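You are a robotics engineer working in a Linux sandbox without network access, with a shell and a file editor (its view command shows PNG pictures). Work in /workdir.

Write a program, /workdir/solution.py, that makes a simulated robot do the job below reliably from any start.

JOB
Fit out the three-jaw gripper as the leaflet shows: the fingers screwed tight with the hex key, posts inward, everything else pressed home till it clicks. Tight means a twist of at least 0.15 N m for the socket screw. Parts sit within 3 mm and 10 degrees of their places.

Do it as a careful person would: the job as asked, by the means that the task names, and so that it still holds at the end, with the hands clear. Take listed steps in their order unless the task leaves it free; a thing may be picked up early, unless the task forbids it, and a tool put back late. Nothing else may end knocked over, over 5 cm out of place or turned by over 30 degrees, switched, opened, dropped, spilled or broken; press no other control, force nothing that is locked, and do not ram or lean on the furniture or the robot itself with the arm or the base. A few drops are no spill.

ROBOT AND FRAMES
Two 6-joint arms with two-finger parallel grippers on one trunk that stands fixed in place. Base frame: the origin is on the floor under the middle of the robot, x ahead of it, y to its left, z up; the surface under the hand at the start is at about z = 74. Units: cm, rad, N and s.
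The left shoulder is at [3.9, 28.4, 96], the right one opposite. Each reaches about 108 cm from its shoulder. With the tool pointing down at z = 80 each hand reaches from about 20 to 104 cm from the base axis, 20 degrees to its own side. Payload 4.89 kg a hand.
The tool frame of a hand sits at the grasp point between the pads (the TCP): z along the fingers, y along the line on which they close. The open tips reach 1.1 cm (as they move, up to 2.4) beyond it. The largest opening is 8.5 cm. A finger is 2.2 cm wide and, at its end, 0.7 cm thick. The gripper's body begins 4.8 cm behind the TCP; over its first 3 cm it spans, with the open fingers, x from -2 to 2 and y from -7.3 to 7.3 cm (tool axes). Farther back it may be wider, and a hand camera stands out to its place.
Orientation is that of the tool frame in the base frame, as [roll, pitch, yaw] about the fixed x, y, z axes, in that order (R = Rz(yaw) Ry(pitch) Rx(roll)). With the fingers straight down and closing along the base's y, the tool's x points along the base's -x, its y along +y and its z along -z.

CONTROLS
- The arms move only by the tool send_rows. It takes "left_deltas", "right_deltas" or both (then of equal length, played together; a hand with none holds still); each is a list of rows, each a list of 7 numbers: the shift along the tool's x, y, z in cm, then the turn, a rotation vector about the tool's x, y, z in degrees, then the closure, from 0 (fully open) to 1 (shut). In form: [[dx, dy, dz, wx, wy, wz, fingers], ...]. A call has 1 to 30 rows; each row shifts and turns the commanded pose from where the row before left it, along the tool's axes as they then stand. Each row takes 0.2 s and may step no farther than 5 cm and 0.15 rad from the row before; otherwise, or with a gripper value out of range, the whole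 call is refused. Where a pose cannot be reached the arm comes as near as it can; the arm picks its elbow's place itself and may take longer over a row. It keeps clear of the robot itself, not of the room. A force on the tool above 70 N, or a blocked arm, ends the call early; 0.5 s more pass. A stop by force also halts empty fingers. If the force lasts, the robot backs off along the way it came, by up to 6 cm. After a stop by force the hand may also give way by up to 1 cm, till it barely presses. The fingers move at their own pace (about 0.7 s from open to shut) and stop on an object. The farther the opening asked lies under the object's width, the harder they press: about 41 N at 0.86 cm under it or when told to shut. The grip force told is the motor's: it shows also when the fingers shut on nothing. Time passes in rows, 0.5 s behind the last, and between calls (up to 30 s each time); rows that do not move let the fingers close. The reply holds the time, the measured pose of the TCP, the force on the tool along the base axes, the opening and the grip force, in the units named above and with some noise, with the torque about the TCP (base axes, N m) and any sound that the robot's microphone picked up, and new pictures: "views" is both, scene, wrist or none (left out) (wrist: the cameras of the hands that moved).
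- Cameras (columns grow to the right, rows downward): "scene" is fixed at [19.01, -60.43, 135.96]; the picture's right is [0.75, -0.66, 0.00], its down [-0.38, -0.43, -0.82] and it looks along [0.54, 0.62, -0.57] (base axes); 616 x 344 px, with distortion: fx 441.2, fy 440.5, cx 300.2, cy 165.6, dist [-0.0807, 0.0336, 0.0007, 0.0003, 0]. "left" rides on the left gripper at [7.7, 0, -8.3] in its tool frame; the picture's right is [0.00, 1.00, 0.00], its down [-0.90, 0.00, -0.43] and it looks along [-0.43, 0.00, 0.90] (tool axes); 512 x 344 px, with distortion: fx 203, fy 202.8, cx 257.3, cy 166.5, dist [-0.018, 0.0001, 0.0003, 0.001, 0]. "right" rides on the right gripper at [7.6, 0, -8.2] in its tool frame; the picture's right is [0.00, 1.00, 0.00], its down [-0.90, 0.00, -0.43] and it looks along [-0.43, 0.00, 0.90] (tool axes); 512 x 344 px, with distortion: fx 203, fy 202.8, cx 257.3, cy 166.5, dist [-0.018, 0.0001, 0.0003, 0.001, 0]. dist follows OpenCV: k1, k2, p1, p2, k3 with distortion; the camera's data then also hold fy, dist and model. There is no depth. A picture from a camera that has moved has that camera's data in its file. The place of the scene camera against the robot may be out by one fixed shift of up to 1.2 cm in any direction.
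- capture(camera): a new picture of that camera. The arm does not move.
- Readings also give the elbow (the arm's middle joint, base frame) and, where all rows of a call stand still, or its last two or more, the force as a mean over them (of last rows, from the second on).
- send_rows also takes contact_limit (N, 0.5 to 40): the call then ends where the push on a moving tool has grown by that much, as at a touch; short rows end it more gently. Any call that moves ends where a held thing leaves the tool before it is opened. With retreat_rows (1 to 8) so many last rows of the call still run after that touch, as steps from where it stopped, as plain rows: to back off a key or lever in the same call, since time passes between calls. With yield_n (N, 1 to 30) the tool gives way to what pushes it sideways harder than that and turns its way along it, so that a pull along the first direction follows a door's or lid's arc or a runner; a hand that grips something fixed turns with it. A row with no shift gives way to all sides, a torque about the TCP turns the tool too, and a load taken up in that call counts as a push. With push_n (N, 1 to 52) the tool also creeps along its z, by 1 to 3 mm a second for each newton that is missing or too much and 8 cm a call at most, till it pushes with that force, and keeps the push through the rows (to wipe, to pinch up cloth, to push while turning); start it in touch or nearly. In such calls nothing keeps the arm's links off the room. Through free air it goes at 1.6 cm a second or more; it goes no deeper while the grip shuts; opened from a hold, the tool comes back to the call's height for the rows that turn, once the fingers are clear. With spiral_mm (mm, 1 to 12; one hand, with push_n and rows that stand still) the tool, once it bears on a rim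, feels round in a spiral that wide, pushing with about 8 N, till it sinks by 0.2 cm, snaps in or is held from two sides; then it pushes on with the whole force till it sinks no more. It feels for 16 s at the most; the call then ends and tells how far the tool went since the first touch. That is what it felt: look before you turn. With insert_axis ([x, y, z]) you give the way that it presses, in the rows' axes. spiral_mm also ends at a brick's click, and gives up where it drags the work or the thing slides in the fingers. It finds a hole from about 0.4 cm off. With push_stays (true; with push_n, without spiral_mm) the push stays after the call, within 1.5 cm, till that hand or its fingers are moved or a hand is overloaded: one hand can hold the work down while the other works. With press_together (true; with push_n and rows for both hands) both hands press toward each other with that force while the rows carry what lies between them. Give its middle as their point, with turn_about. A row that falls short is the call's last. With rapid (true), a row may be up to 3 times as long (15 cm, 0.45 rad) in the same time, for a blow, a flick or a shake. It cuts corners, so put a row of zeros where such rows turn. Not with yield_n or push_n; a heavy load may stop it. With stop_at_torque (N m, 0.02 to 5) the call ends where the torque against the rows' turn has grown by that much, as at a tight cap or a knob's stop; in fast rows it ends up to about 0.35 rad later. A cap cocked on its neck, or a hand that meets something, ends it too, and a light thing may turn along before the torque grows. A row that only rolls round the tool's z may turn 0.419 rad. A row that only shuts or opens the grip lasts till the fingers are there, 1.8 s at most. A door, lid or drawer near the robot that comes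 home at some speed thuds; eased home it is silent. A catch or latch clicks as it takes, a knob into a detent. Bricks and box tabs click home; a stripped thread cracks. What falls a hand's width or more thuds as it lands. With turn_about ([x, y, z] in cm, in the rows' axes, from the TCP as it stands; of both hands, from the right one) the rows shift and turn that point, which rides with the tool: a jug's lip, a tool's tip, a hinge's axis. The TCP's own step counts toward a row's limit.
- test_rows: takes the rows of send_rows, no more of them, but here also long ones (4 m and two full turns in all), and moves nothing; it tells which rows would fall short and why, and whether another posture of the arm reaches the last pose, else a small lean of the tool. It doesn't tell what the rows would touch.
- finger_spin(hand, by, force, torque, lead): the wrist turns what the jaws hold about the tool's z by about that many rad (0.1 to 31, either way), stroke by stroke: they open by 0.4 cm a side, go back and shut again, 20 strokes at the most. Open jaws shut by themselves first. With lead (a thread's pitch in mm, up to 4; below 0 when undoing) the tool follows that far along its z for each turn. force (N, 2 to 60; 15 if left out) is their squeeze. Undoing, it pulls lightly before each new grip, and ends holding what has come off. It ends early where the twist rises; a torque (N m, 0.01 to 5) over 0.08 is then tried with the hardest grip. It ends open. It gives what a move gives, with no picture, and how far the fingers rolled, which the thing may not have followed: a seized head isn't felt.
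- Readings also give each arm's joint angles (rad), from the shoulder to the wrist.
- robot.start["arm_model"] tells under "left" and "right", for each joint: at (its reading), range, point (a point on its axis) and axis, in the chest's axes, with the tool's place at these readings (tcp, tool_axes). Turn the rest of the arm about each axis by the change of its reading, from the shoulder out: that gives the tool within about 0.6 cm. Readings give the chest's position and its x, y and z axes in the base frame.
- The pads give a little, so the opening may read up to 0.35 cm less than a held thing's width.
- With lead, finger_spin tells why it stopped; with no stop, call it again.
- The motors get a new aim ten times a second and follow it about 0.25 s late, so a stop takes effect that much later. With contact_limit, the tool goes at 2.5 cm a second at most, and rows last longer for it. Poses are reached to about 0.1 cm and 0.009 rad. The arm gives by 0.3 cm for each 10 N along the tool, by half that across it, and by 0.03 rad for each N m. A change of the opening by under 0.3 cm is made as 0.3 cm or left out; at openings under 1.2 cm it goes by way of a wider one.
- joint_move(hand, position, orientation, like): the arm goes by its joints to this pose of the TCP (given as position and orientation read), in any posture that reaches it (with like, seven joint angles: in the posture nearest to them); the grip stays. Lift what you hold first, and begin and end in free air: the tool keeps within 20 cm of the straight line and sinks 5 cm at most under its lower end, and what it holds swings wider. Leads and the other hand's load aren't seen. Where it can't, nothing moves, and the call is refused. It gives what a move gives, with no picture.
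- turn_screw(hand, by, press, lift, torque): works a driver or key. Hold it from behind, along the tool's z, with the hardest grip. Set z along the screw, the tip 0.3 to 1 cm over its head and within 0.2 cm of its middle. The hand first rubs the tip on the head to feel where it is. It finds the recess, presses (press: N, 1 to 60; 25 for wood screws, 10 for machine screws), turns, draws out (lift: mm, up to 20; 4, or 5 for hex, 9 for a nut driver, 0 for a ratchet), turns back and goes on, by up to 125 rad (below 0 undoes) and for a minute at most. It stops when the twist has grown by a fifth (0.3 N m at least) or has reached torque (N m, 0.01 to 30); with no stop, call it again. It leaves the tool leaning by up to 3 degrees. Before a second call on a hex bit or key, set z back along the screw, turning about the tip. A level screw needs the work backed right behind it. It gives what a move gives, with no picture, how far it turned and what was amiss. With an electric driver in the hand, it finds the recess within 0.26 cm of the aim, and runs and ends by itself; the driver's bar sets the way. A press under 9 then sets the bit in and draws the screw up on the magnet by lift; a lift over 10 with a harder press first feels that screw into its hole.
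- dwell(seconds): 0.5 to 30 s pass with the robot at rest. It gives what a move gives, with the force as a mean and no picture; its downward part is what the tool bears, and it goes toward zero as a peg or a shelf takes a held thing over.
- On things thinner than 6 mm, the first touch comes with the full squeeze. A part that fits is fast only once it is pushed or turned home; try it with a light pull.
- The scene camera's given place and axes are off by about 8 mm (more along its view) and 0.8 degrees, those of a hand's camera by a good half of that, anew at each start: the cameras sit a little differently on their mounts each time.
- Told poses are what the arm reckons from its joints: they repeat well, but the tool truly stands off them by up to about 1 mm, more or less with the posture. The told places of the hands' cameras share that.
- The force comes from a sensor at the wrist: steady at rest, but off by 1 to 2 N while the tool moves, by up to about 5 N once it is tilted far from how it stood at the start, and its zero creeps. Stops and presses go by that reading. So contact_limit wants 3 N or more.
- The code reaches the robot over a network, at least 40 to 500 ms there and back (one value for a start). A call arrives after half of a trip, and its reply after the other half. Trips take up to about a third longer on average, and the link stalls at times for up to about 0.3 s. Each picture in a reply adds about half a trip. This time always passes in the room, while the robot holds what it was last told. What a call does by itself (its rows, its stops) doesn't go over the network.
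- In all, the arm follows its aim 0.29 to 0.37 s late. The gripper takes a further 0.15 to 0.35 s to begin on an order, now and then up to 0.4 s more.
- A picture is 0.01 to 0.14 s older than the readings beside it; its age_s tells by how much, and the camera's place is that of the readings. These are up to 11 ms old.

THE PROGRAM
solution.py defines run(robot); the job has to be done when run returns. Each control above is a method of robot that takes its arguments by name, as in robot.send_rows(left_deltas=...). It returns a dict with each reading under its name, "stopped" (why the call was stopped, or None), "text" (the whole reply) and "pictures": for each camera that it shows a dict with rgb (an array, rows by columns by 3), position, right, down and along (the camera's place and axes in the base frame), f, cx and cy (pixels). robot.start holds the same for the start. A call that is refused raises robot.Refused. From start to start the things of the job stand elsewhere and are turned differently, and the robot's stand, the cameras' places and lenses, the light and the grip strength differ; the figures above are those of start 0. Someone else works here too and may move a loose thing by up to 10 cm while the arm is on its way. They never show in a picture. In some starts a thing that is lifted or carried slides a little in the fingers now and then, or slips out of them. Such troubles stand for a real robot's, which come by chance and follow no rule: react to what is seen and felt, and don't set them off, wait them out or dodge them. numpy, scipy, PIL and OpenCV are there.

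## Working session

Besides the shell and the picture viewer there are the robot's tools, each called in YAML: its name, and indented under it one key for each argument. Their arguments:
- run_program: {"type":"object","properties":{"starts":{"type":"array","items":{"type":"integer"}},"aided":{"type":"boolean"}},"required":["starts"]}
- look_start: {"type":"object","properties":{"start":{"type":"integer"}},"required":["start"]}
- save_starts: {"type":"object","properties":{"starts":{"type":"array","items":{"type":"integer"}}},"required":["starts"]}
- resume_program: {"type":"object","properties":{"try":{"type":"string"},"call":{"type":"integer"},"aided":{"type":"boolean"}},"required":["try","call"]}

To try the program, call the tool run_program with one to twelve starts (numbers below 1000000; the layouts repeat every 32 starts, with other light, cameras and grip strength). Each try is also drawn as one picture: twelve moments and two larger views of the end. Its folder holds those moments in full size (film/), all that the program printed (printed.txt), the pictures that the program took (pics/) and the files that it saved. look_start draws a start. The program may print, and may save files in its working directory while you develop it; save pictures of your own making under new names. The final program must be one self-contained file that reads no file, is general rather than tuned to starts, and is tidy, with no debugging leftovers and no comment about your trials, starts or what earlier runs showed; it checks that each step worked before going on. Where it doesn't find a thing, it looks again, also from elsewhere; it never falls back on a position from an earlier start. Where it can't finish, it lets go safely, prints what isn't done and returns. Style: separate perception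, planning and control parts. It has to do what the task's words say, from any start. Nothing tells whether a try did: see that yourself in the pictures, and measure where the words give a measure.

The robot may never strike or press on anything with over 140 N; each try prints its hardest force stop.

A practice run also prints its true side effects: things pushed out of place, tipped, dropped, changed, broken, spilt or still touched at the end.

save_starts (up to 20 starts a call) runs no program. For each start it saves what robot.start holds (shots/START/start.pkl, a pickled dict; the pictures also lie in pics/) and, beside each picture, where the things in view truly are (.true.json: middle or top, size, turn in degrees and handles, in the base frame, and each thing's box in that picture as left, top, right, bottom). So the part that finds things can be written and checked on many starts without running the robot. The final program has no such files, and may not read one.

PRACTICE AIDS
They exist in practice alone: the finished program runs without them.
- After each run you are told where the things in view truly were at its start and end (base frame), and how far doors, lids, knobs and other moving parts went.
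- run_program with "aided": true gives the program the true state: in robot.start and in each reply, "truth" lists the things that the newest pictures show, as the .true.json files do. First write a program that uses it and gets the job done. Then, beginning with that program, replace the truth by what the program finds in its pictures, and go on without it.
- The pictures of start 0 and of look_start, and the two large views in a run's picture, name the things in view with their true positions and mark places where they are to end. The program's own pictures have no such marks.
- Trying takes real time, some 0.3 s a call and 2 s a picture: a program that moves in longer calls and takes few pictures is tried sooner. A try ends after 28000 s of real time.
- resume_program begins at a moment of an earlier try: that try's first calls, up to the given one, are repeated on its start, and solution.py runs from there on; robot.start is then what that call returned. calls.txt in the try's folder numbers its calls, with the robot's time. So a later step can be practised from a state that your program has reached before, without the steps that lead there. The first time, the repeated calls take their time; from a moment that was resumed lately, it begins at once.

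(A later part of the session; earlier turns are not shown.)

```bash
cd /workdir && sed -n 420,640p src/b_see.py
```

```text
        top = solid.face(attitude(posture)[2]) if material == "steel" else None
        level = solid.pose.p[2]
        pieces += [(solid, None, level), (top, material, level)] if top else [(solid, material, level)]
    return pieces


class Outline:
    """Scores poses of a part in one look, by how much more of its materials lies inside its outline than around it."""
    RIM = 0.45

    def __init__(self, look, kind, posture, near):
        self.look, self.camera = look, look.view.camera
        solids, materials, self.levels = zip(*appearance(kind, posture))
        corners = [solid.corners() for solid in solids]
        self.corners, self.splits = np.vstack(corners), np.cumsum([len(c) for c in corners])[:-1]
        names = sorted(set(filter(None, materials)))
        self.labels = [names.index(material) + 2 if material else 0 for material in materials]
        self.per_cm = look.view.focal[0] / max(self.camera.local(near)[2], 3)
        self.fine = int(np.clip(round(28 / self.per_cm), 1, 2 if kind is LOOSE_KEY else 4))
        self.per_cm *= self.fine

        reach = norm(self.corners).max() + (5 if kind is LOOSE_KEY else 2)
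        pixels = look.view.project(near + reach * unit(np.array(list(itertools.product((-1, 0, 1), repeat=3)))))
        size = look.view.shape[::-1]
        self.low = np.clip(np.floor(pixels.min(0)), 0, vec(*size) - 4).astype(int)
        high = np.clip(np.ceil(pixels.max(0)), self.low + 4, size).astype(int)
        maps = {name: look.maps[name][self.low[1]:high[1], self.low[0]:high[0]] for name in names}
        around = np.max([m for name, m in maps.items() if name != "black" or len(maps) == 1], axis=0)
        self.layers = [cv2.resize(np.dstack([np.nan_to_num(m), np.isfinite(m)]).astype(np.float32), None,
                                  fx=self.fine, fy=self.fine) for m in (around, *maps.values())]

    def measure(self, pose):
        """The score and the area that was seen, both in square cm."""
        pixels = (self.look.view.project(pose @ self.corners, self.camera) - self.low + 0.5) * self.fine - 0.5
        rim = max(1, round(self.RIM * self.per_cm))
        size = vec(*self.layers[0].shape[1::-1])
        low = np.clip(pixels.min(0) - rim - 1, 0, size - 1).astype(int)
        high = np.clip(pixels.max(0) + rim + 2, low + 1, size).astype(int)
        hulls = [cv2.convexHull(h) for h in np.split(np.round((pixels - low) * 16).astype(np.int32), self.splits)]
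        image = np.zeros((high - low)[::-1], np.uint8)
        cv2.polylines(image, hulls, True, 1, 2 * rim, shift=4)
        for i in np.argsort(-np.abs(vec(*self.levels) - pose.local(self.camera.p)[2]), kind="stable"):
            cv2.fillConvexPoly(image, hulls[i], self.labels[i], shift=4)
        sums = []
        for label, layer in enumerate(self.layers, 1):
            mask = (image == label).view(np.uint8)
            mean = cv2.mean(layer[low[1]:high[1], low[0]:high[0]], mask)[:2]
            sums.append(vec(*mean) * cv2.countNonZero(mask) / self.per_cm ** 2)
        around, (evidence, area) = sums[0], np.sum(sums[1:], axis=0)
        return evidence - area * (0.2 + (around[0] + 0.15) / (around[1] + 0.3)), area


def rate(part, looks):
    """A part's score over these looks; sets its quality."""
    score, area = np.sum([Outline(look, part.kind, part.posture, part.pose.p).measure(part.pose)
                          for look in looks] + [(0, 1)], axis=0)
    part.quality = score / area
    return score


def climb(score, start, steps, rounds):
    """Maximises a score by steps along each axis that are halved when none helps."""
    best, top = np.array(start, float), score(np.array(start, float))
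    for halving in range(rounds):
        for _ in range(8):
            before = top
            for move in np.diag(steps) / 2 ** halving:
                for sign in (1, -1):
                    value = score(best + sign * move)
                    if value > top:
                        best, top = best + sign * move, value
                        break
            if top == before:
                break
    return best, top


@cache
def underside(kind, posture):
    """Places along a part in this posture, how far it reaches below its middle there, and where it balances."""
    R = attitude(posture)
    points = np.vstack([solid.skin(0.1) for solid in kind.solids]) @ R.T
    points = points[np.argsort(points[:, 2])]
    lowest = points[np.unique(np.round(points[:, 0] / 0.15), return_index=True)[1]]
    return lowest[:, 0], -lowest[:, 2], (R @ kind.centre())[0]


def resting(kind, posture, bench, x, y, yaw, lift=0.0, tilt=0.0):
    """The pose in which a part comes to rest there; a tipped part's head points along yaw."""
    if posture == UPRIGHT:
        above = KEY_HEIGHT if kind is KEY else kind.half_length
        return Pose([x, y, bench.floor(vec(x, y, 0)) + above + lift], turn(UP, yaw))
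    along, below, balance = underside(kind, posture)
    props = bench.floor(vec(x, y, 0) + along[:, None] * towards(yaw)) + below
    slopes = np.linspace(-0.7, 0.7, 71)
    heights = (props - slopes[:, None] * along).max(1)
    i = np.argmin(heights + slopes * balance)
    tilt += np.degrees(np.arctan(slopes[i]))
    return Pose([x, y, heights[i] + lift], turn(UP, yaw) @ attitude((posture[0] - tilt, posture[1])))


def fit_posture(kind, posture, near, level, looks, bench):
    """The pose that fits the best of the looks best, for a part in one posture with this level of it near a point."""
    def start_at(yaw):
        return [*(near - level * turn(UP, yaw) @ attitude(posture)[:, 2])[:2], yaw]

    guess = resting(kind, posture, bench, *start_at(0))
    outlines = [Outline(look, kind, posture, vec(*near[:2], guess.p[2])) for look in looks]
    worth = np.array([o.measure(guess)[1] * sharpness(o.camera.p - guess.p) for o in outlines])
    outlines = [outlines[i] for i in np.argsort(-worth)[:6] if worth[i] > 0.1 * worth.max()]
    may_lean = posture[0] == 90 and bench.near_fixture(near, 3)
    tower = placed(TOWER[:2], bench.frame)
    spine = np.linspace(-1, 1, 5)[:, None] * UP * kind.half_length

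    def score(state, count=6):
        pose = resting(kind, posture, bench, *state)
        value = sum(o.measure(pose)[0] for o in outlines[:count])
        if may_lean:
            value -= 10 * max(0, 0.25 - clearance(tower, pose @ spine).min())
        return value

    def rough(state):
        return score(state, 3)

    yaws = [0] if kind.is_round and posture[0] != 90 else range(0, 360, 20)
    states = [climb(rough, start, [0.4, 0.4, 12], 3)[0] for start in sorted(map(start_at, yaws), key=rough)[-2:]]
    if len(yaws) > 1:
        states.append(climb(rough, max(states, key=score) + vec(0, 0, 180), [0.4, 0.4, 12], 3)[0])
    state = climb(score, max(states, key=score), [0.12, 0.12, 3], 3)[0]
    if may_lean and len(outlines) > 2:
        state = climb(lambda s: score(s) - 0.1 * len(outlines) * (abs(s[3]) + abs(s[4]) / 40),
                      [*state, 0, 0], [0.16, 0.16, 4, 0.2, 8], 3)[0]
    return Part(kind, resting(kind, posture, bench, *state), 0.0, posture, [o.look for o in outlines])


def fit_part(kind, near, level, looks, bench):
    """The part of this kind near a point, in its usual posture unless another fits clearly better."""
    postures = kind.postures if bench.disturbed else kind.postures[:1]
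    fits = [fit_posture(kind, posture, near, level, looks, bench) for posture in postures]
    looks = [look for look in looks if any(look in fit.looks for fit in fits)]
    return max(fits, key=lambda fit: rate(fit, looks) * (1 if fit.usable else 0.95))


def find_bore(pad):
    """Puts a pad the right way round, by the dark middle that its open end shows."""
    reversed_ = 0.0
    for look, end in itertools.product(pad.looks, (1, -1)):
        z = end * PAD.half_length
        ray = look.view.camera.p - pad.pose @ (z * UP)
        red = np.where(look.clear, look.view.rgb[..., 0] + 4, np.nan)
        rim, middle = (sample(red, look.view.project(pad.pose @ ring(r, z, 12)), np.nan).mean() for r in (0.7, 0.2))
        facing = max(end * unit(ray) @ pad.axis - 0.2, 0) * sharpness(ray)
        reversed_ += end * facing * np.nan_to_num(np.log(rim / middle) - 0.15)
    if reversed_ > 0:
        pad.reverse()


def spots(material, height, looks, bench, count):
    """The places where the looks together show most of a material."""
    xs, ys = np.arange(bench.front, bench.back, 0.25), np.arange(bench.right, bench.left, 0.25)
    points = bench.frame @ grid(xs, ys).reshape(len(xs), len(ys), 3)
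    points[..., 2] = bench.floor(points) + height
    seen, weight = plan_view([look.view for look in looks], [look.maps[material] for look in looks], points)
    seen = ndimage.gaussian_filter(seen * weight / (weight + 0.15), 2.2)
    found = []
    while len(found) < count and seen.max() > 0.06:
        peak = points[np.unravel_index(seen.argmax(), seen.shape)]
        blob = (norm(points - peak) < 3) & (seen > 0.5 * seen.max())
        pieces = ndimage.label(blob)[0]
        blob = pieces == pieces.flat[seen.argmax()]
        found.append(np.average(points[blob], axis=0, weights=seen[blob]))
        seen[ndimage.binary_dilation(blob, iterations=3)] = 0
    return found


def find_parts(looks, bench, wanted):
    """Finds up to the wanted number of each kind, the plainest kinds first; each find hides its pixels."""
    parts = []
    for material, heights in (("yellow", {KEY: 10, LOOSE_KEY: 1.5}), ("grey", {HOLDER: 4}), ("blue", {BLUE: 0.9}),
                              ("red", {RED: 0.9}), ("amber", {PAD: 1.2, PUSHER: 1.2}), ("steel", {FINGER: 1.3}),
                              ("steel", {PIN: 0.6}), ("black", {SCREW: 0.55})):
        count = sum(wanted.get(kind, 0) for kind in heights) + 4
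        fits = [fit_part(kind, near, kind.centre(material)[2], looks, bench) for kind, height in heights.items()
                if wanted.get(kind) for near in spots(material, height, looks, bench, count)]
        for part in sorted(fits, key=lambda part: -part.quality):
            rate(part, part.looks)
            if part.plain and sum(p.kind is part.kind for p in parts) < wanted[part.kind]:
                parts.append(part)
                if part.kind is PAD and bench.disturbed:
                    find_bore(part)
                for look in looks:
                    look.hide(part)
    return parts


def find_key_tip(view, length):
    """The tip of the held key in the tool frame, given how far it reaches; None if it does not show.

    Against the bare table the shaft is a dark stub beyond the handle."""
    xs, ys = np.arange(-1.5, 2.2, 0.02), np.arange(-1.6, 1.6, 0.02)
    red = sample(view.rgb[..., 0], view.project(view.tool @ grid(xs, ys, length).reshape(len(xs), len(ys), 3)))
    dark = np.clip(1 - red / np.median(red[xs > 1.5]), 0, 1)
    depth = ndimage.gaussian_filter(dark, 3)[:, np.abs(ys) < 0.8].max(1)
    if depth.max() < 0.45:
        return None
    end = np.flatnonzero(depth > depth.max() / 2)[-1]
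    across = np.maximum(dark[max(end - 25, 0):end - 5].mean(0) - 0.25, 0)
    return vec(xs[end] - 0.2, np.average(ys, weights=across + 1e-6), length)
```

```bash
cd /workdir && cat src/c_plan.py src/d_control.py
```

```text
# ======================================================================
# Planning
# ======================================================================

TRAVEL = 94.0           # the height at which an empty hand passes over everything
KEY_TRAVEL = 99.0       # the same with the key in it
PARK = {"left": Pose([50, 35, 102], tool()), "right": Pose([48, -46, 102], tool())}


def first(choices):
    return next(filter(None, choices), None)


def free_yaw(hand, position):
    """The tool's yaw at which the wrist is in the middle of its roll."""
    reach = position[:2] - vec(6, 42 * SIDE[hand])
    return heading(reach) + SIDE[hand] * np.degrees(np.arcsin(13.6 / max(norm(reach), 20)))


def lean_and_yaw(hand, pose):
    """A pose's orientation as a lean from the vertical and a yaw within the wrist's roll."""
    lean, middle = swing(-UP, pose.R[:, 2]), free_yaw(hand, pose.p)
    return lean, middle + wrap(heading(-turn(-lean) @ pose.R[:, 0]) - middle)


def poses_between(hand, start, end, step):
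    """Poses a row apart; the yaw goes the way round that the wrist can follow."""
    a, b = (np.r_[pose.p, *lean_and_yaw(hand, pose)] for pose in (start, end))
    d = b - a
    only_rolls = norm(d[:3]) < 0.1 and norm(d[3:6]) < 0.3
    turning = norm(d[3:6]) + abs(d[6])
    count = max(1, int(np.ceil(max(norm(d[:3]) / step, turning / (22 if only_rolls else 8.4)) - 1e-6)))
    states = [a + d * (i + 1) / count for i in range(count)]
    return [Pose(s[:3], turn(s[3:6]) @ tool(s[6])) for s in states]


def rows_along(hand, path, step):
    rows, last = [], path[0]
    for start, end in zip(path, path[1:]):
        for pose in poses_between(hand, start, end, step):
            change = last.inverse() @ pose
            row = np.r_[change.p, turn_vector(change.R)]
            if abs(row[5]) > 8.5:
                row[:5] = 0
            rows.append(row)
            last = last @ Pose(row[:3], turn(row[3:]))
    return rows


class Arm:
    """One arm's kinematics; angles count from those at which the robot describes it."""

    def __init__(self, model, chest):
        used = [i for i, axis in enumerate(model["axis"]) if any(axis)]
        self.points = chest @ np.array(model["point"])[used]
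        self.axes = np.array(model["axis"])[used] @ chest.R.T
        self.limits = np.degrees(np.array(model["range"]) - np.array(model["at"])[:, None])[used]
        self.tool = chest @ Pose(model["tcp"], np.array(model["tool_axes"]).T)

    def forward(self, angles):
        frame, points, axes = Pose(), [], []
        for point, axis, R in zip(self.points, self.axes, turn(self.axes * angles[:, None])):
            points.append(frame @ point)
            axes.append(frame.R @ axis)
            frame = frame @ Pose(point - R @ point, R)
        return frame @ self.tool, np.array(points), np.array(axes)

    def spine(self, goal):
        """Points along the arm from the elbow to the hand with the tool at a pose; None if that is out of reach."""
        angles = np.zeros(6)
        for _ in range(30):
            pose, points, axes = self.forward(angles)
            z = pose.R[:, 2]
            error = np.r_[goal.p - pose.p, 30 * np.cross(z, goal.R[:, 2])]
            if norm(error) < 0.05:
                break
            jacobian = np.c_[np.cross(axes, pose.p - points), 30 * (axes - np.outer(axes @ z, z))].T
            step = np.degrees(np.linalg.solve(jacobian.T @ jacobian + 4 * np.eye(6), jacobian.T @ error))
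            angles = np.clip(angles + step / max(1, np.abs(step).max() / 25), *(self.limits + vec(10, -10)).T)
        else:
            return None
        if norm((points[3] - points[0])[:2]) < 15.5 or min(points[5, 0], goal.p[0]) < 23:
            return None
        middle = self.limits[5].mean()
        if abs(wrap(turn_vector(goal.R @ pose.R.T) @ axes[5] - middle)) > self.limits[5, 1] - middle - 15:
            return None
        return np.vstack([np.linspace(a, b, 6) for a, b in zip(points[2:], points[3:])])


@cache
def hand_points(gap):
    """Points on the fingers and points on the rest of the hand."""
    solids = hand_solids(gap)
    return np.vstack([s.skin(0.5) for s in solids[:4]]), np.vstack([s.skin(1.2) for s in solids[4:]])


@dataclass
class Grip:
    hand: str
    part: Part
    pose: Pose
    width: float
    opening: float
    ready: bool             # whether the part can go on to its place from this grip, or has to be laid down first

    @property
    def held(self):
        """The part's pose in the tool frame."""
        return self.pose.inverse() @ self.part.pose

    @property
    def hover(self):
        return self.pose.ahead(-8)


def stands_out(kind):
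    """How much of a lying part's head is left free for the second hand."""
    return {PIN: 1.3, SCREW: 1.45, LOOSE_KEY: 3.2}.get(kind, 1.7)


def held_by_head(kind):
    """A lying part's pose in the hand that has taken it over."""
    depth = {PIN: 1.0, SCREW: 0.95, LOOSE_KEY: 2.7}.get(kind, 1.4)
    return Pose([0, 0, tip_reach(2) - depth + kind.half_length], DOWN)


def width_across(kind, z):
    """A part's width under fingers that close across its axis at z."""
    return 2 * float(kind.radius(z + np.linspace(-0.9, 0.9, 7)).max())


def ways_to_hold(part, ready):
    """Each as: the point between the pads, the closing direction, the width, how far the tips may pass, a cost."""
    kind, centre, (along, across, axis) = part.kind, part.pose.p, part.pose.R.T
    if kind is KEY:
        return [(centre + 4.2 * axis, across, 1.9, 1.9, 0)]
    if kind is FINGER:
        bar = centre - 1.6 * axis
        if part.usable:
            return [(bar + x * along, across, 2.0, 0.5, abs(x)) for x in (0, 0.8)] + [(bar, along, 5.2, 0.5, 4)]
        ways = ((bar, along, 5.2), (bar + along, across, 2.0), (bar + along, axis, 1.15))
        return [(point, way, width, 0.8, 0) for point, way, width in ways if abs(way[2]) < 0.5]
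    if abs(axis[2]) > 0.9:
        return [(centre + 0.2 * UP, towards(yaw), width_across(kind, 0), 0.75, 0) for yaw in range(0, 180, 20)]
    across = unit(np.cross(UP, axis))
    deepest = float(kind.radius(kind.half_length)) - 0.12
    if ready:
        z = kind.half_length - stands_out(kind) - 1.1
        return [(centre + z * axis, across, width_across(kind, z), min(deepest, 0.4) if kind is SCREW else deepest, 0)]
    return [(centre + z * axis, turn(UP, skew) @ across, width_across(kind, z), deepest, 2 * abs(z) + abs(skew) / 12)
            for z in (0, 0.8, -0.8) for skew in (0, 20, -20, 40, -40)] + [
        (centre, turn(UP, skew) @ axis, 2 * kind.half_length, deepest, 2 + abs(skew) / 8)
        for skew in (0, 12, -12) if kind.is_round]


LAY_ANGLES = np.array(list(itertools.product(range(-60, 33, 4), range(-32, 33, 4))))
LAY_LEANS = np.array([tool(0, pitch, roll) for pitch, roll in LAY_ANGLES])


def lean_to_lay(kind, held_turn):
    """The tool's lean that brings a held part nearest to its posture of use, and how far off that leaves it."""
    off = kind.tipped(LAY_LEANS[:, 2] @ held_turn)
    best = np.argmin(off + 0.2 * np.abs(LAY_ANGLES).sum(1))
    return LAY_LEANS[best], off[best]


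def stances(hand, part, ready):
    """Every way worth trying for the fingers to stand round a part, the cheapest first.

    Each as: a cost, the pose of the point midway between the fingertips, the width, how far the tips may pass."""
    kind = part.kind
    rolls = (0,) if ready and not kind.lies else (0, 8, -8, 16, -16) + (() if ready else (26, -26))
    pitches, sides = ((0,), (0,)) if ready else ((0, 12, -12, 24, -24, 36, -36, 48, -48), (0, 0.7, -0.7))
    leans = [(abs(roll) / 8 + abs(pitch) / 15, turn(X, roll) @ turn(Y, pitch)) for roll in rolls for pitch in pitches]
    bearable = 15 + max(0, kind.tipped(part.pose.R[2]) - 90)
    found = []
    for (point, way, width, deepest, cost), sign in itertools.product(ways_to_hold(part, ready), (1, -1)):
        y = sign * way
        square = part.axis if ready and kind.lies and kind is not SCREW else y
        z = unit(square * square[2] - UP)
        level = np.c_[np.cross(y, z), y, z]
        cost += abs(wrap(heading(-level[:, 0]) - free_yaw(hand, point))) / 200
        for dearer, lean in leans:
            pose = Pose(point, level @ lean)
            if not part.usable:
                dearer += max(0, lean_to_lay(kind, pose.R.T @ part.pose.R)[1] - bearable) / 5
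            found += [(cost + dearer + abs(x), pose @ Pose(-x * X), width, deepest) for x in sides]
    return sorted(found, key=lambda stance: stance[0])


class Terrain:
    """How high things stand over the table, with a margin above and around them."""
    CORNER, CELL, SIZE = vec(0, -90), 0.5, 360

    def __init__(self, solids):
        skin = np.vstack([solid.skin(max(0.7, solid.half.max() / 30)) for solid in solids])
        tops = np.full((self.SIZE, self.SIZE), TABLE + 1.2)
        np.maximum.at(tops, self.cells(skin), skin[:, 2])
        self.tops = ndimage.maximum_filter(tops, 7) + 1.5

    def cells(self, points):
        return tuple(np.clip((points[:, :2] - self.CORNER) / self.CELL, 0, self.SIZE - 1).astype(int).T)

    def lack(self, points):
        """How far these points would have to rise to be clear of it."""
        return (self.tops[self.cells(points)] - points[:, 2]).max()


def load_points(gap, kind=None, held=None):
    """Points on the hand and on what it holds, in the tool frame."""
    load = [solid.skin(0.7) for solid in placed(kind.solids, held)] if kind else []
    return np.vstack([*hand_points(round(gap, 1)), *load])


class Planner:
    """Chooses grips, places and poses that the arms reach with room to spare."""

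    def __init__(self, bench, start):
        chest = Pose(start["chest position"], np.array(start["chest axes"]).T)
        self.bench, self.failed = bench, []
        self.arms = {hand: Arm(start["arm_model"][hand], chest) for hand in SIDE}
        self.parked = {hand: np.vstack([self.arms[hand].spine(PARK[hand]), PARK[hand].p]) for hand in SIDE}

    def reaches(self, hand, *poses):
        tall = [rod(7, 0, 12.6).placed(self.bench.frame), *self.bench.key.solids]
        for pose in poses:
            spine = self.arms[hand].spine(pose)
            if spine is None or clearance(self.bench.room(), spine).min() < 7 or clearance(tall, spine[:-3]).min() < 6:
                return False
            if norm(spine[:, None] - self.parked[OTHER[hand]]).min() < 19:
                return False
        return True

    def nearby(self, point, but=None):
        """The obstacles that a hand at this point could meet, the nearest first."""
        solids = [(s.distance(point), s) for s in self.bench.obstacles(but)]
        return [s for distance, s in sorted(solids, key=lambda pair: pair[0]) if distance < 28]

    @staticmethod
    def has_room(pose, gap, obstacles, margin):
        """Whether the hand stays clear, even if it is off to any side by the margin."""
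        fingers, rest = hand_points(round(gap, 1))
        fingers, rest = ((pose @ fingers)[:, None] + ring(margin, 0, 4)), pose @ rest
        for solid in obstacles:
            distance = solid.distance(pose.p)
            if distance < 4 + gap / 2 and solid.distance(fingers).min() < 0.05:
                return False
            if distance < 20 and solid.distance(rest).min() < 0.4 + 1.5 * margin:
                return False
        return True

    def has_failed(self, grip):
        return any(norm(grip.pose.p - pose.p) < 0.7 and abs(grip.pose.R[:, 1] @ pose.R[:, 1]) > 0.98
                   for pose in self.failed)

    def find_grip(self, hand, part, ready, accept=lambda grip: True):
        """The best grip on a part: upright, deep and wide open, as far as its surroundings allow."""
        if ready and not part.usable or not 22 < norm(part.pose.p[:2] - self.arms[hand].points[0, :2]) < 95:
            return None
        obstacles = self.nearby(part.pose.p, part)
        body = np.vstack([s.skin(0.5) for s in placed(part.kind.solids, part.pose)])
        best, least = None, np.inf
        for cost, tips, width, deepest in stances(hand, part, ready):
            if cost >= least:
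                break
            local = tips.local(body)
            between = local[np.abs(local[:, 0]) < 1.15, 1]
            tips, span = tips @ Pose(Y * (between.max() + between.min()) / 2), np.ptp(between)
            depths = [*zip(np.linspace(deepest, min(deepest, 0.3), 3), (0, 1, 2))] + ([] if ready else [(0.12, 6)])
            grips = [(shallow + (1.6 / spare) ** 2 - 1, spare / 5,
                      Grip(hand, part, tips.ahead(depth - tip_reach(width)), width, min(span + spare, FULL_GAP), ready))
                     for depth, shallow in depths for spare in (1.6, 1.0, 0.6)]
            _, margin, easiest = grips[-1]
            if not (self.has_room(easiest.pose, easiest.opening, obstacles, margin) and accept(easiest)
                    and self.reaches(hand, easiest.pose, easiest.hover.at_height(TRAVEL))):
                continue
            for dearer, margin, grip in sorted(grips, key=lambda choice: choice[0]):
                way_out = [grip.pose.ahead(-2), grip.pose.ahead(-5), grip.hover, grip.hover.shifted(4 * UP)]
                if (cost + dearer < least and not self.has_failed(grip)
                        and self.has_room(grip.pose, width, obstacles, 0)
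                        and all(self.has_room(pose, grip.opening, obstacles, margin) for pose in [grip.pose, *way_out])
                        and all(clearance(obstacles, body + pose.p - grip.pose.p).min() > 0 for pose in way_out)):
                    best, least = grip, cost + dearer
        return best

    def lift_off(self, grip, points):
        """The nearest pose back along a grip at which the hand and its part are clear of everything."""
        terrain = Terrain(self.bench.obstacles())
        poses = [grip.pose.ahead(-distance) for distance in np.arange(3, 8.0)]
        return first(pose for pose in poses if terrain.lack(pose @ points) <= 0) or grip.hover

    def low_way(self, hand, start, goal, points):
        """A path that carries a load close over the table and what stands on it, so that a fall does little harm."""
        terrain, poses, heights = Terrain(self.bench.obstacles()), [start, *poses_between(hand, start, goal, 3)], []
        for pose in poses:
            spine = self.arms[hand].spine(pose)
            arm = [] if spine is None else (spine[:, None] + ring(4.5, -5, 6))
            heights.append(pose.p[2] + terrain.lack(np.vstack([pose @ points, *arm])))
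        heights = np.minimum(ndimage.maximum_filter1d(heights, 3), KEY_TRAVEL)
        heights[[0, -1]] = np.maximum(heights[[0, -1]], [start.p[2], goal.p[2]])
        path = [pose.at_height(z) for pose, z in zip(poses, ndimage.grey_closing(heights, 5))]
        return [path[0], *path, path[-1], path[-1], goal]

    def mount_pose(self, hand, kind, held, place, gap):
        """The tool pose that puts a held part at its place on the fixture; round parts may turn as they like."""
        home = self.bench.fixtures[hand] @ place
        obstacles = self.nearby(home.p)
        poses = [home @ Pose(R=turn(UP, yaw)) @ held.inverse() for yaw in range(0, 360, 15 if kind.is_round else 360)]
        poses.sort(key=lambda pose: abs(lean_and_yaw(hand, pose)[1] - free_yaw(hand, pose.p)))
        if not self.reaches(hand, poses[0], poses[0].at_height(TRAVEL)):
            return None
        for margin, pose in itertools.product((0.6, 0.3, 0.1), poses[:16]):
            if self.has_room(pose, gap, obstacles, margin):
                return pose
        return None

    def holder_pose(self, hand, held):
        """The tool pose that stands the held key in its holder, turned as it was if the arm can."""
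        poses = [self.bench.key.pose @ Pose(R=turn(UP, yaw)) @ held.inverse() for yaw in (0, 180)]
        return first(pose for pose in poses if self.reaches(hand, pose, pose.at_height(TRAVEL)))

    def ready_grip(self, hand, part, place):
        """A grip from which the part can go on to its place: in the same hand, or a lying part in the other."""
        kind = part.kind
        if not kind.lies:
            return self.find_grip(hand, part, True,
                                  lambda g: self.mount_pose(hand, kind, g.held, place, g.width + 1) is not None)
        taker, held = OTHER[hand], held_by_head(kind)
        goal = self.holder_pose(taker, held) if kind is LOOSE_KEY else self.mount_pose(taker, kind, held, place, 3)
        return goal and self.find_grip(hand, part, True)

    def any_grip(self, part):
        return first(self.find_grip(hand, part, False) for hand in self.hands_for(part))

    @staticmethod
    def hands_for(part):
        return sorted(SIDE, key=lambda hand: -SIDE[hand] * part.pose.p[1])

    def open_spots(self, hand):
        """Places on bare table where both hands can get at a thing, the roomiest first."""
        bench = self.bench
        spots = bench.frame @ grid(np.arange(bench.front + 7, 8, 1.5), np.arange(-30, 30.1, 1.5))
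        spots = spots[spots[:, 0] > 32]
        room = np.minimum(clearance(bench.obstacles()[1:], spots + UP), 7)
        return spots[np.argsort(0.08 * np.abs(spots[:, 1] - 6 * SIDE[hand]) - room)[:40]]

    def lay_down_pose(self, hand, kind, held, gap):
        """A tool pose that puts a held part on open table, as near to its posture of use as may be."""
        lean, _ = lean_to_lay(kind, held.R)
        for spot, yaw in itertools.product(self.open_spots(hand), (0, 45, 90, -45, 135, -90)):
            turned = Pose(R=turn(UP, free_yaw(hand, spot) + yaw * SIDE[hand]) @ lean)
            points = turned @ load_points(gap, kind, held)
            pose = turned.shifted(spot - vec(*(turned @ held.p)[:2], points[:, 2].min()))
            obstacles, way_out = self.nearby(spot), [pose.shifted(0.5 * UP), pose.ahead(-6)]
            if (clearance(obstacles, points + pose.p + UP).min() > 0.8 and self.reaches(hand, *way_out)
                    and all(self.has_room(step, gap, obstacles, 0.6) for step in way_out)):
                return pose
        raise Failed(f"there is no room to lay the {kind.name} down")

    def meeting(self, giver, kind, held):
        """The poses of both hands, leaning toward each other, at which one takes the part's head from the other.

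        They meet as low as there is room for, and well inside the table's edge."""
        taker, head, bench = OTHER[giver], kind.half_length * UP, self.bench
        taking = Pose(R=turn(X, -45 * SIDE[taker]) @ tool())
        R = min((turn(X, -45 * SIDE[giver]) @ tool(yaw) for yaw in (90, -90)),
                key=lambda R: R @ held.R[:, 2] @ taking.R[:, 2])
        giving = Pose(R=turn(swing(R @ held.R[:, 2], -taking.R[:, 2])) @ R)
        giving, taking = (pose.shifted(-(pose @ own @ head)) for pose, own in
                          ((giving, held), (taking, held_by_head(kind))))
        empty = [pose.ahead(-back) @ load_points(3.5) for pose in (giving, taking) for back in (0, 5, 10)]
        points = np.vstack([giving @ load_points(3.5, kind, held), *empty])
        terrain = Terrain(bench.obstacles())
        spots = grid(np.maximum(bench.frame.p[0] + np.arange(-18, -10, 1.5), 35), np.arange(-12, 12.1, 2))
        spots[:, 2] = [terrain.lack(points + spot) for spot in spots]
        inside = bench.frame.local(spots)[:, 0] - bench.front
        for spot in spots[np.argsort(spots[:, 2] + 0.1 * np.abs(spots[:, 1]) - 0.4 * inside)]:
            poses = giving.shifted(spot), taking.shifted(spot)
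            if all(self.reaches(hand, pose, pose.ahead(-10)) for hand, pose in zip((giver, taker), poses)):
                return poses
        raise Failed(f"there is no room to hand the {kind.name} over")

    def turns_screw(self, hand, place):
        """Whether a hand can work the key over a screw."""
        above = Pose(self.bench.frame @ place.p, tool(free_yaw(hand, self.bench.frame @ place.p)))
        return self.reaches(hand, above.at_height(KEY_TRAVEL), above.at_height(KEY_TRAVEL - 6))

    def gauge_pose(self, hand, length):
        """A tool pose at which the held key's tip stands on open table."""
        for spot in self.open_spots(hand):
            pose = Pose(spot + length * UP, tool(free_yaw(hand, spot)))
            if self.has_room(pose, 2, self.nearby(spot), 0.6) and self.reaches(hand, pose):
                return pose
        raise Failed("there is no room to gauge the key")

    def key_grip(self, key, place):
        """A grip on the key by a hand that can turn this screw, and as many of the others as may be."""
        hands = sorted(self.hands_for(key), key=lambda hand: -sum(self.turns_screw(hand, p) for p in PLACES[SCREW]))
        return first(self.find_grip(hand, key, True) for hand in hands if self.turns_screw(hand, place))

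    def stays_in_reach(self, part):
        """Whether a part could still be taken when all that comes before it is mounted."""
        bench, kinds = self.bench, list(PLACES)
        mounted, parts = bench.mounted, bench.parts
        bench.mounted = [Part(kind, bench.frame @ place) for kind in kinds[:kinds.index(part.kind) + 1]
                         for place in PLACES[kind]]
        bench.parts = []
        grips = [self.find_grip(hand, part, True) for hand in SIDE]
        bench.mounted, bench.parts = mounted, parts
        return any(grips)


# ======================================================================
# Control
# ======================================================================

class Hands:
    """Moves the two hands along paths of poses and keeps track of what they were told."""

    def __init__(self, robot):
        self.robot, self.reply, self.clicks = robot, robot.start, 0
        self.aim = {hand: self.pose(hand) for hand in SIDE}
        self.opening = {hand: 0.0 if self.squeeze(hand) > 10 else self.gap(hand) for hand in SIDE}
        self.mount = {hand: Pose(CAMERA_MOUNT.p, CAMERA_MOUNT.R) for hand in SIDE}

    def pose(self, hand):
        R = Rotation.from_euler("xyz", self.reply[hand + "_orientation"]).as_matrix()
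        return Pose(self.reply[hand + "_position"], R)

    def gap(self, hand):
        return float(np.clip(self.reply[hand + "_finger_gap"], 0, FULL_GAP))

    def squeeze(self, hand):
        return self.reply[hand + "_gripper_force"]

    def twist(self, hand):
        return self.reply[hand + "_torque"][2]

    def send(self, rows, views="none", **options):
        """Plays six-number rows at the present openings; tells why they were stopped, if so."""
        count = max(map(len, rows.values()))
        deltas = {}
        for hand, own in rows.items():
            closure = float(np.clip(1 - self.opening[hand] / FULL_GAP, 0, 1))
            own = list(own) + [np.zeros(6)] * (count - len(own))
            deltas[hand + "_deltas"] = [[*map(float, row), closure] for row in own]
        for first in range(0, count, 30):
            piece = {name: own[first:first + 30] for name, own in deltas.items()}
            self.reply = self.robot.send_rows(**piece, **options, views=views if first + 30 >= count else "none")
            self.clicks += "snap" in str(self.reply.get("heard"))
            if self.reply["stopped"]:
                break
        return self.reply["stopped"]

    def move(self, paths, step=4.5, **options):
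        rows = {hand: rows_along(hand, [self.aim[hand], *path], step) for hand, path in paths.items()}
        stopped = self.send(rows, **options)
        for hand, path in paths.items():
            self.aim[hand] = self.reckon_aim(hand, path[-1], bool(stopped) or "push_n" in options)
        return stopped

    def reckon_aim(self, hand, goal, cut_short):
        """Where the commanded pose now lies: at the goal, unless the readings say otherwise."""
        now = self.pose(hand)
        error = now.p - goal.p
        p = goal.p + np.where(np.abs(error) > 0.12, error, 0.25 * error)
        if cut_short:
            p[2] = now.p[2]
        return Pose(p, now.R if norm(turn_vector(now.R.T @ goal.R)) > 0.5 else goal.R)

    def go(self, paths, **options):
        """Moves through free air and makes sure that the hands arrive."""
        for _ in range(3):
            stopped = self.move(paths, **options)
            if stopped:
                raise Failed(f"a move was stopped ({stopped})")
            if all(is_near(self.pose(hand), path[-1], 0.25, 1.5) for hand, path in paths.items()):
                return
            paths = {hand: [path[-1]] * 3 for hand, path in paths.items()}
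        raise Failed("an arm does not get where it should")

    def way_to(self, hand, goal):
        """An empty hand's path to a pose: straight if it is close by, else up, over and down."""
        now = self.aim[hand]
        if is_near(now.at_height(0), goal.at_height(0), 1.5, 12):
            return [goal]
        return [now.at_height(max(now.p[2], TRAVEL)), goal.at_height(max(goal.p[2], TRAVEL)), goal]

    def touch(self, hand, goal, limit=4, step=0.2):
        """Moves toward a pose until something is felt; tells how far short it ended."""
        self.move({hand: [goal]}, step, contact_limit=limit)
        return norm(self.pose(hand).p - goal.p) if self.reply["stopped"] else 0.0

    def push(self, hand, force, **options):
        """Pushes along the tool for a moment."""
        self.move({hand: [self.aim[hand]] * 4}, push_n=force, **options)

    def roll(self, hand, angle, pivot, pace=12, **options):
        """Rolls the tool clockwise, as seen from above, about a point that rides with it."""
        count = int(np.ceil(abs(angle) / pace))
        stopped = self.send({hand: [vec(0, 0, 0, 0, 0, angle / count)] * count}, turn_about=pivot.tolist(), **options)
        self.aim[hand] = self.pose(hand)
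        return stopped

    def back_off(self, hand, distance):
        """Draws back along the tool from a contact; the commanded pose may lie deeper than the tool does."""
        self.move({hand: [self.aim[hand].ahead(-distance)]}, 1.5)

    def set_gap(self, hand, gap):
        self.opening[hand] = gap
        self.send({hand: [np.zeros(6)]})
        return self.gap(hand)

    def holds(self, hand):
        return self.opening[hand] == 0 and self.gap(hand) > 0.35

    def views(self):
        return [View(picture, hand, self.pose(hand), self.mount[hand], self.gap(hand))
                for hand, picture in self.reply["pictures"].items() if hand in SIDE]

    def look(self, paths):
        """Moves, lets the hands come to rest, and gives what their cameras see."""
        stopped = self.move({hand: [*path, path[-1], path[-1]] for hand, path in paths.items()}, views="wrist")
        if stopped:
            raise Failed(f"a move was stopped ({stopped})")
        return [view for view in self.views() if view.hand in paths]
```

```bash
cd /workdir && sed -n 1,300p src/e_job.py
```

```text
# ======================================================================
# The job
# ======================================================================

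TIGHT = 0.25            # N m, with a margin over the twist that is asked for
SCREW_TRAVEL = 0.8      # from where a screw rests to where it is home
RECESS = 0.6            # how far the key goes into a screw's head
KEY_REACH = (held_by_head(LOOSE_KEY) @ KEY_TIP)[2]


class Job:
    """The leaflet's steps, each made of looking, planning, moving and checking."""

    def __init__(self, robot):
        self.robot, self.hands = robot, Hands(robot)
        self.bench = self.planner = None
        self.troubles, self.upset = (Failed, robot.Refused), False
        self.held = {}      # hand: the kind of part in it, and that part's pose in the tool frame

    # ---- Looking

    def survey(self, hub, round_=0):
        """Both hands look over their halves of the table, from other places in each round."""
        stations = [((-14, 34, 0, -10), (5, 34, 0, 0), (5, 14, 0, 0), (-14, 14, 0, -10)),
                    ((-6, 30, 70, 0), (10, 32, 40, 0), (8, 20, 60, 0), (-12, 20, 60, 0))][round_ % 2]
        views = []
        for hand in SIDE:
            self.hands.opening[hand] = FULL_GAP
        for x, y, yaw, pitch in stations:
            views += self.hands.look({hand: self.hands.way_to(hand, Pose(
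                [max(hub[0] + x, 36), np.clip(hub[1] + side * y, -42, 40), 95], tool(side * yaw, pitch)))
                for hand, side in SIDE.items()})
        return views

    def circle(self, hand, hub, height):
        """One hand looks at the fixture from four sides."""
        self.make_way(hand)
        views = []
        for yaw in (90, 0, -90, -179):
            pose = Pose([*hub[:2], height], tool(yaw * SIDE[hand]))
            views += self.hands.look({hand: [pose] if views else self.hands.way_to(hand, pose)})
        return views

    def get_bearings(self):
        """Finds the fixture, fits both cameras to it, and finds the parts."""
        fixture, _ = find_fixture(self.hands.views())
        overview = self.survey(fixture.p)
        fixtures, views = {}, list(overview)
        for hand in SIDE:
            close = self.circle(hand, fixture.p, 86.5)
            fixtures[hand], share = calibrate(close + [v for v in overview[4:] if v.hand == hand], fixture)
            if share < 0.6:
                raise Failed("the gripper's body was not made out")
            views += close
        self.bench = Bench(fixtures, overview)
        if not self.take_stock(views):
            self.take_stock(views + self.survey(fixture.p, 1))
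        if self.bench.key is None:
            raise Failed("the key is not to be seen")
        self.planner = Planner(self.bench, self.robot.start)

    def take_stock(self, views):
        """Finds the loose parts; tells whether all of them showed beyond doubt."""
        bench, looks = self.bench, [Look(view, self.bench) for view in views]
        bench.parts = find_parts(looks, bench, {KEY: 1, LOOSE_KEY: int(bench.disturbed)})
        if bench.loose(KEY):
            bench.key = bench.loose(KEY)[0]
        elif bench.key:
            self.find_holder(looks)
        wanted = {kind: len(places) - sum(p.kind is kind for p in bench.mounted) for kind, places in PLACES.items()}
        bench.parts += find_parts(looks, bench, wanted)
        return sum(part.quality > 0.2 for part in bench.parts) > sum(wanted.values())

    def find_holder(self, looks):
        """Follows the key's empty holder if it has been moved."""
        place = self.bench.key.pose
        holder = first(find_parts(looks, self.bench, {HOLDER: 1}))
        if holder and 0.6 < norm((holder.pose.p - place.p)[:2]) < 12:
            place.p[:2] = holder.pose.p[:2]

    def search(self):
        """Looks for all the loose parts anew, and from more places if some do not show."""
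        hub = self.bench.frame.p
        views = self.survey(hub) + self.circle("left", hub, 90.5)
        if not self.take_stock(views):
            self.take_stock(views + self.survey(hub, 1))

    def sight(self, part, hand, pose):
        """Looks at a part from a pose and corrects its place; tells whether it was where it was thought to be."""
        bench, kind = self.bench, part.kind
        self.make_way(hand)
        look = Look(self.hands.look({hand: self.hands.way_to(hand, pose)})[0], bench)
        for other in bench.parts:
            if other is not part:
                look.hide(other)
        earlier = part.looks if kind.lies and bench.near_fixture(part.pose.p, 1.5) else []
        found = fit_part(kind, part.pose.p, 0, [look, *earlier], bench)
        if not found.plain:
            found = first(find_parts([look], bench, {kind: 1}))
        if found is None:
            bench.parts.remove(part)
            raise Failed(f"the {kind.name} is not where it was seen")
        way = UP if kind.is_round else X
        if kind in (KEY, PIN, PAD) and (found.pose.R @ way) @ (part.pose.R @ way) < 0:
            found.reverse()
        if kind is PAD and bench.disturbed:
            find_bore(found)
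        same = norm(found.pose.p - part.pose.p) < 0.6 and (found.pose.R @ way) @ (part.pose.R @ way) > 0.94
        part.pose, part.quality, part.posture, part.looks = found.pose, found.quality, found.posture, found.looks
        return same

    # ---- Handling

    def make_way(self, hand):
        other = OTHER[hand]
        if not is_near(self.hands.aim[other], PARK[other], 1, 5):
            self.hands.go({other: self.hands.way_to(other, PARK[other])})

    def low_way(self, hand, goal):
        points = load_points(self.hands.gap(hand), *self.held[hand])
        return self.planner.low_way(hand, self.hands.aim[hand], goal, points)

    def carry(self, hand, goal):
        self.hands.go({hand: self.low_way(hand, goal)})
        self.check_hold(hand)

    def grasp(self, part, plan):
        """Takes a part with the grip that a plan gives, after a close look; None if the plan gives none."""
        for _ in range(3):
            grip = plan(part)
            if grip is None:
                return None
            self.hands.opening[grip.hand] = grip.opening
            if self.sight(part, grip.hand, grip.hover):
                break
        grip = plan(part)
        if grip is not None:
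            self.close_on(grip)
        return grip

    def close_on(self, grip):
        """Goes down to a part, to the very table for a thin one, takes it and lifts it."""
        hands, hand, kind = self.hands, grip.hand, grip.part.kind
        self.make_way(hand)
        hands.opening[hand] = grip.opening
        hands.go({hand: hands.way_to(hand, grip.hover) + [grip.pose.ahead(-5)]})
        beyond = 0.35 if kind in (PIN, SCREW) else 0
        short = hands.touch(hand, grip.pose.ahead(beyond), 4, 0.35)
        if short > beyond + 0.3:
            self.give_up_grip(grip, f"something is in the way of the {kind.name}")
        if short:
            hands.back_off(hand, 0.08)
        gap = hands.set_gap(hand, 0)
        if not (abs(gap - grip.width) < 0.45 if grip.ready else gap > 0.4):
            self.give_up_grip(grip, f"the fingers did not close on the {kind.name}")
        self.bench.parts.remove(grip.part)
        self.held[hand] = LOOSE_KEY if kind is KEY else kind, grip.held
        hands.go({hand: [self.planner.lift_off(grip, load_points(gap, *self.held[hand]))]}, step=2)
        self.check_hold(hand)

    def give_up_grip(self, grip, reason):
        self.hands.set_gap(grip.hand, grip.opening)
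        self.hands.go({grip.hand: [grip.hover]})
        if grip.part.kind is not KEY:
            self.planner.failed.append(grip.pose)
        raise Failed(reason)

    def check_hold(self, hand):
        if not self.hands.holds(hand):
            raise Failed(f"the {self.held.pop(hand)[0].name} slipped from the fingers")

    def lay_down(self, hand):
        """Puts what a hand holds on open table."""
        hands, (kind, held) = self.hands, self.held[hand]
        gap = min(hands.gap(hand) + 1.2, FULL_GAP)
        pose = self.planner.lay_down_pose(hand, kind, held, gap)
        self.make_way(hand)
        self.carry(hand, pose.shifted(2 * UP))
        hands.touch(hand, pose.shifted(-0.6 * UP), 4, 0.25)
        self.check_hold(hand)
        lying = hands.pose(hand) @ held
        hands.move({hand: [hands.aim[hand].shifted(0.05 * UP)]})
        hands.set_gap(hand, gap)
        del self.held[hand]
        hands.back_off(hand, 6)
        posture = kind.postures[int(kind.tipped(lying.R[2]) > 60)]
        yaw = heading(lying.R[:, 2 if posture[0] else 0])
        self.bench.parts.append(Part(kind, resting(kind, posture, self.bench, *lying.p[:2], yaw), 1.0, posture))

    def relocate(self, part):
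        grip = self.grasp(part, self.planner.any_grip)
        if grip is None:
            raise Failed(f"there is no room to grip the {part.kind.name}")
        self.lay_down(grip.hand)

    def hand_over(self, giver):
        """The other hand takes a lying part by its head, so that it points along the fingers."""
        hands, taker, (kind, held) = self.hands, OTHER[giver], self.held[giver]
        giving, taking = self.planner.meeting(giver, kind, held)
        width = 2 * kind.radius(kind.half_length)
        hands.opening[taker] = width + 1.8
        self.carry(giver, giving)
        hands.go({taker: hands.way_to(taker, taking.ahead(-10)) + [taking.ahead(-10), taking.ahead(-3)]})
        blocked = hands.touch(taker, taking, 5, 0.4) > 0.3
        if blocked or abs(hands.set_gap(taker, 0) - width) > 0.35:
            hands.set_gap(taker, width + 1.8)
            hands.go({taker: [taking.ahead(-10)]})
            raise Failed(f"the {kind.name} could not be handed over")
        hands.set_gap(giver, hands.gap(giver) + 1.6)
        del self.held[giver]
        self.held[taker] = kind, held_by_head(kind)
        back = giving.ahead(-10)
        hands.go({giver: [giving.ahead(-4).shifted(taking.R[:, 2]), back, back.at_height(TRAVEL), PARK[giver]]})
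        self.check_hold(taker)
        return taker

    def fetch(self, kind, place=None):
        """Gets a part of this kind into a hand, ready to be mounted; tells which hand."""
        def plan(part):
            if kind is SCREW and self.bench.near_fixture(part.pose.p, 1):
                return None     # which end is the head does not show against the dark plate
            return first(self.planner.ready_grip(hand, part, place) for hand in self.planner.hands_for(part))

        for _ in range(7):
            parts = self.bench.loose(kind)
            if not parts:
                raise Failed(f"no {kind.name} is to be seen")
            part = first(filter(plan, parts))
            if part is None:
                self.relocate(first(filter(self.planner.any_grip, parts)) or parts[0])
            elif grip := self.grasp(part, plan):
                return self.hand_over(grip.hand) if kind.lies else grip.hand
        raise Failed(f"no good grip on a {kind.name} was found")

    # ---- Mounting

    def insert(self, hand, place):
        """Sets the held part into its place, feeling for it if need be, and lets go; gives the tool's pose there."""
        hands, (kind, held) = self.hands, self.held[hand]
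        gap = hands.gap(hand) + 1.2
        home = self.planner.mount_pose(hand, kind, held, place, gap)
        if home is None:
            raise Failed(f"there is no room to mount the {kind.name}")
        entry = 1.45 if kind is PIN else 1.25

        def height():
            return hands.pose(hand).p[2] - home.p[2]

        self.carry(hand, home.shifted((entry + 1) * UP))
        hands.touch(hand, home.shifted(-0.3 * UP))
        if height() > 0.45:
            hands.push(hand, 8 if kind in (FINGER, SCREW) else 14, spiral_mm=4)
        if height() > entry - 0.35:
            hands.back_off(hand, 4)
            raise Failed(f"the {kind.name} did not go in")
        hands.set_gap(hand, gap)
        del self.held[hand]
        hands.back_off(hand, 4)
        return home

    def press_home(self, hand, kind, place, R):
        """Presses on a part's top with the shut fingers; tells how far it then stands proud."""
        hands = self.hands
        top = self.bench.fixtures[hand] @ place @ vec(POST * (kind is FINGER), 0, kind.half_length + tip_reach(0))
        pose = Pose(top, R)
        hands.go({hand: [pose.at_height(max(hands.aim[hand].p[2], top[2] + 2)), pose.shifted(2 * UP)]})
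        hands.set_gap(hand, 0)
        hands.touch(hand, pose.shifted(-0.7 * UP))
        for force in (6,) if kind in (FINGER, SCREW) else (20, 34, 44):
            clicks = hands.clicks
            if hands.pose(hand).p[2] > top[2] - 0.45:
                hands.push(hand, force)
            if hands.clicks > clicks:
                break
        proud = hands.pose(hand).p[2] - top[2]
        hands.back_off(hand, 4)
        return proud

    def pull_out(self, hand, kind, held, home):
        """Tries a part with a light pull; tells whether it came out, in which case the hand holds it."""
        hands, width = self.hands, 2 * kind.radius(kind.half_length - 0.2)
        hands.set_gap(hand, width + 1.2)
        hands.go({hand: [home.shifted(2.5 * UP)]})
        hands.touch(hand, home)
        if hands.set_gap(hand, 0) < 0.4:
            raise Failed(f"the {kind.name} is not in its place")
        if hands.touch(hand, hands.aim[hand].shifted(2 * UP), 10, 0.15) and hands.holds(hand):
            hands.set_gap(hand, width + 1.2)
            hands.back_off(hand, 4)
            return False
        self.held[hand] = kind, held
        hands.back_off(hand, 3)
        self.check_hold(hand)
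        return True

    def mount(self, kind, place):
        """Mounts one part. A pin clicks one way round only, so one that stays loose is turned over."""
        for _ in range(4):
```

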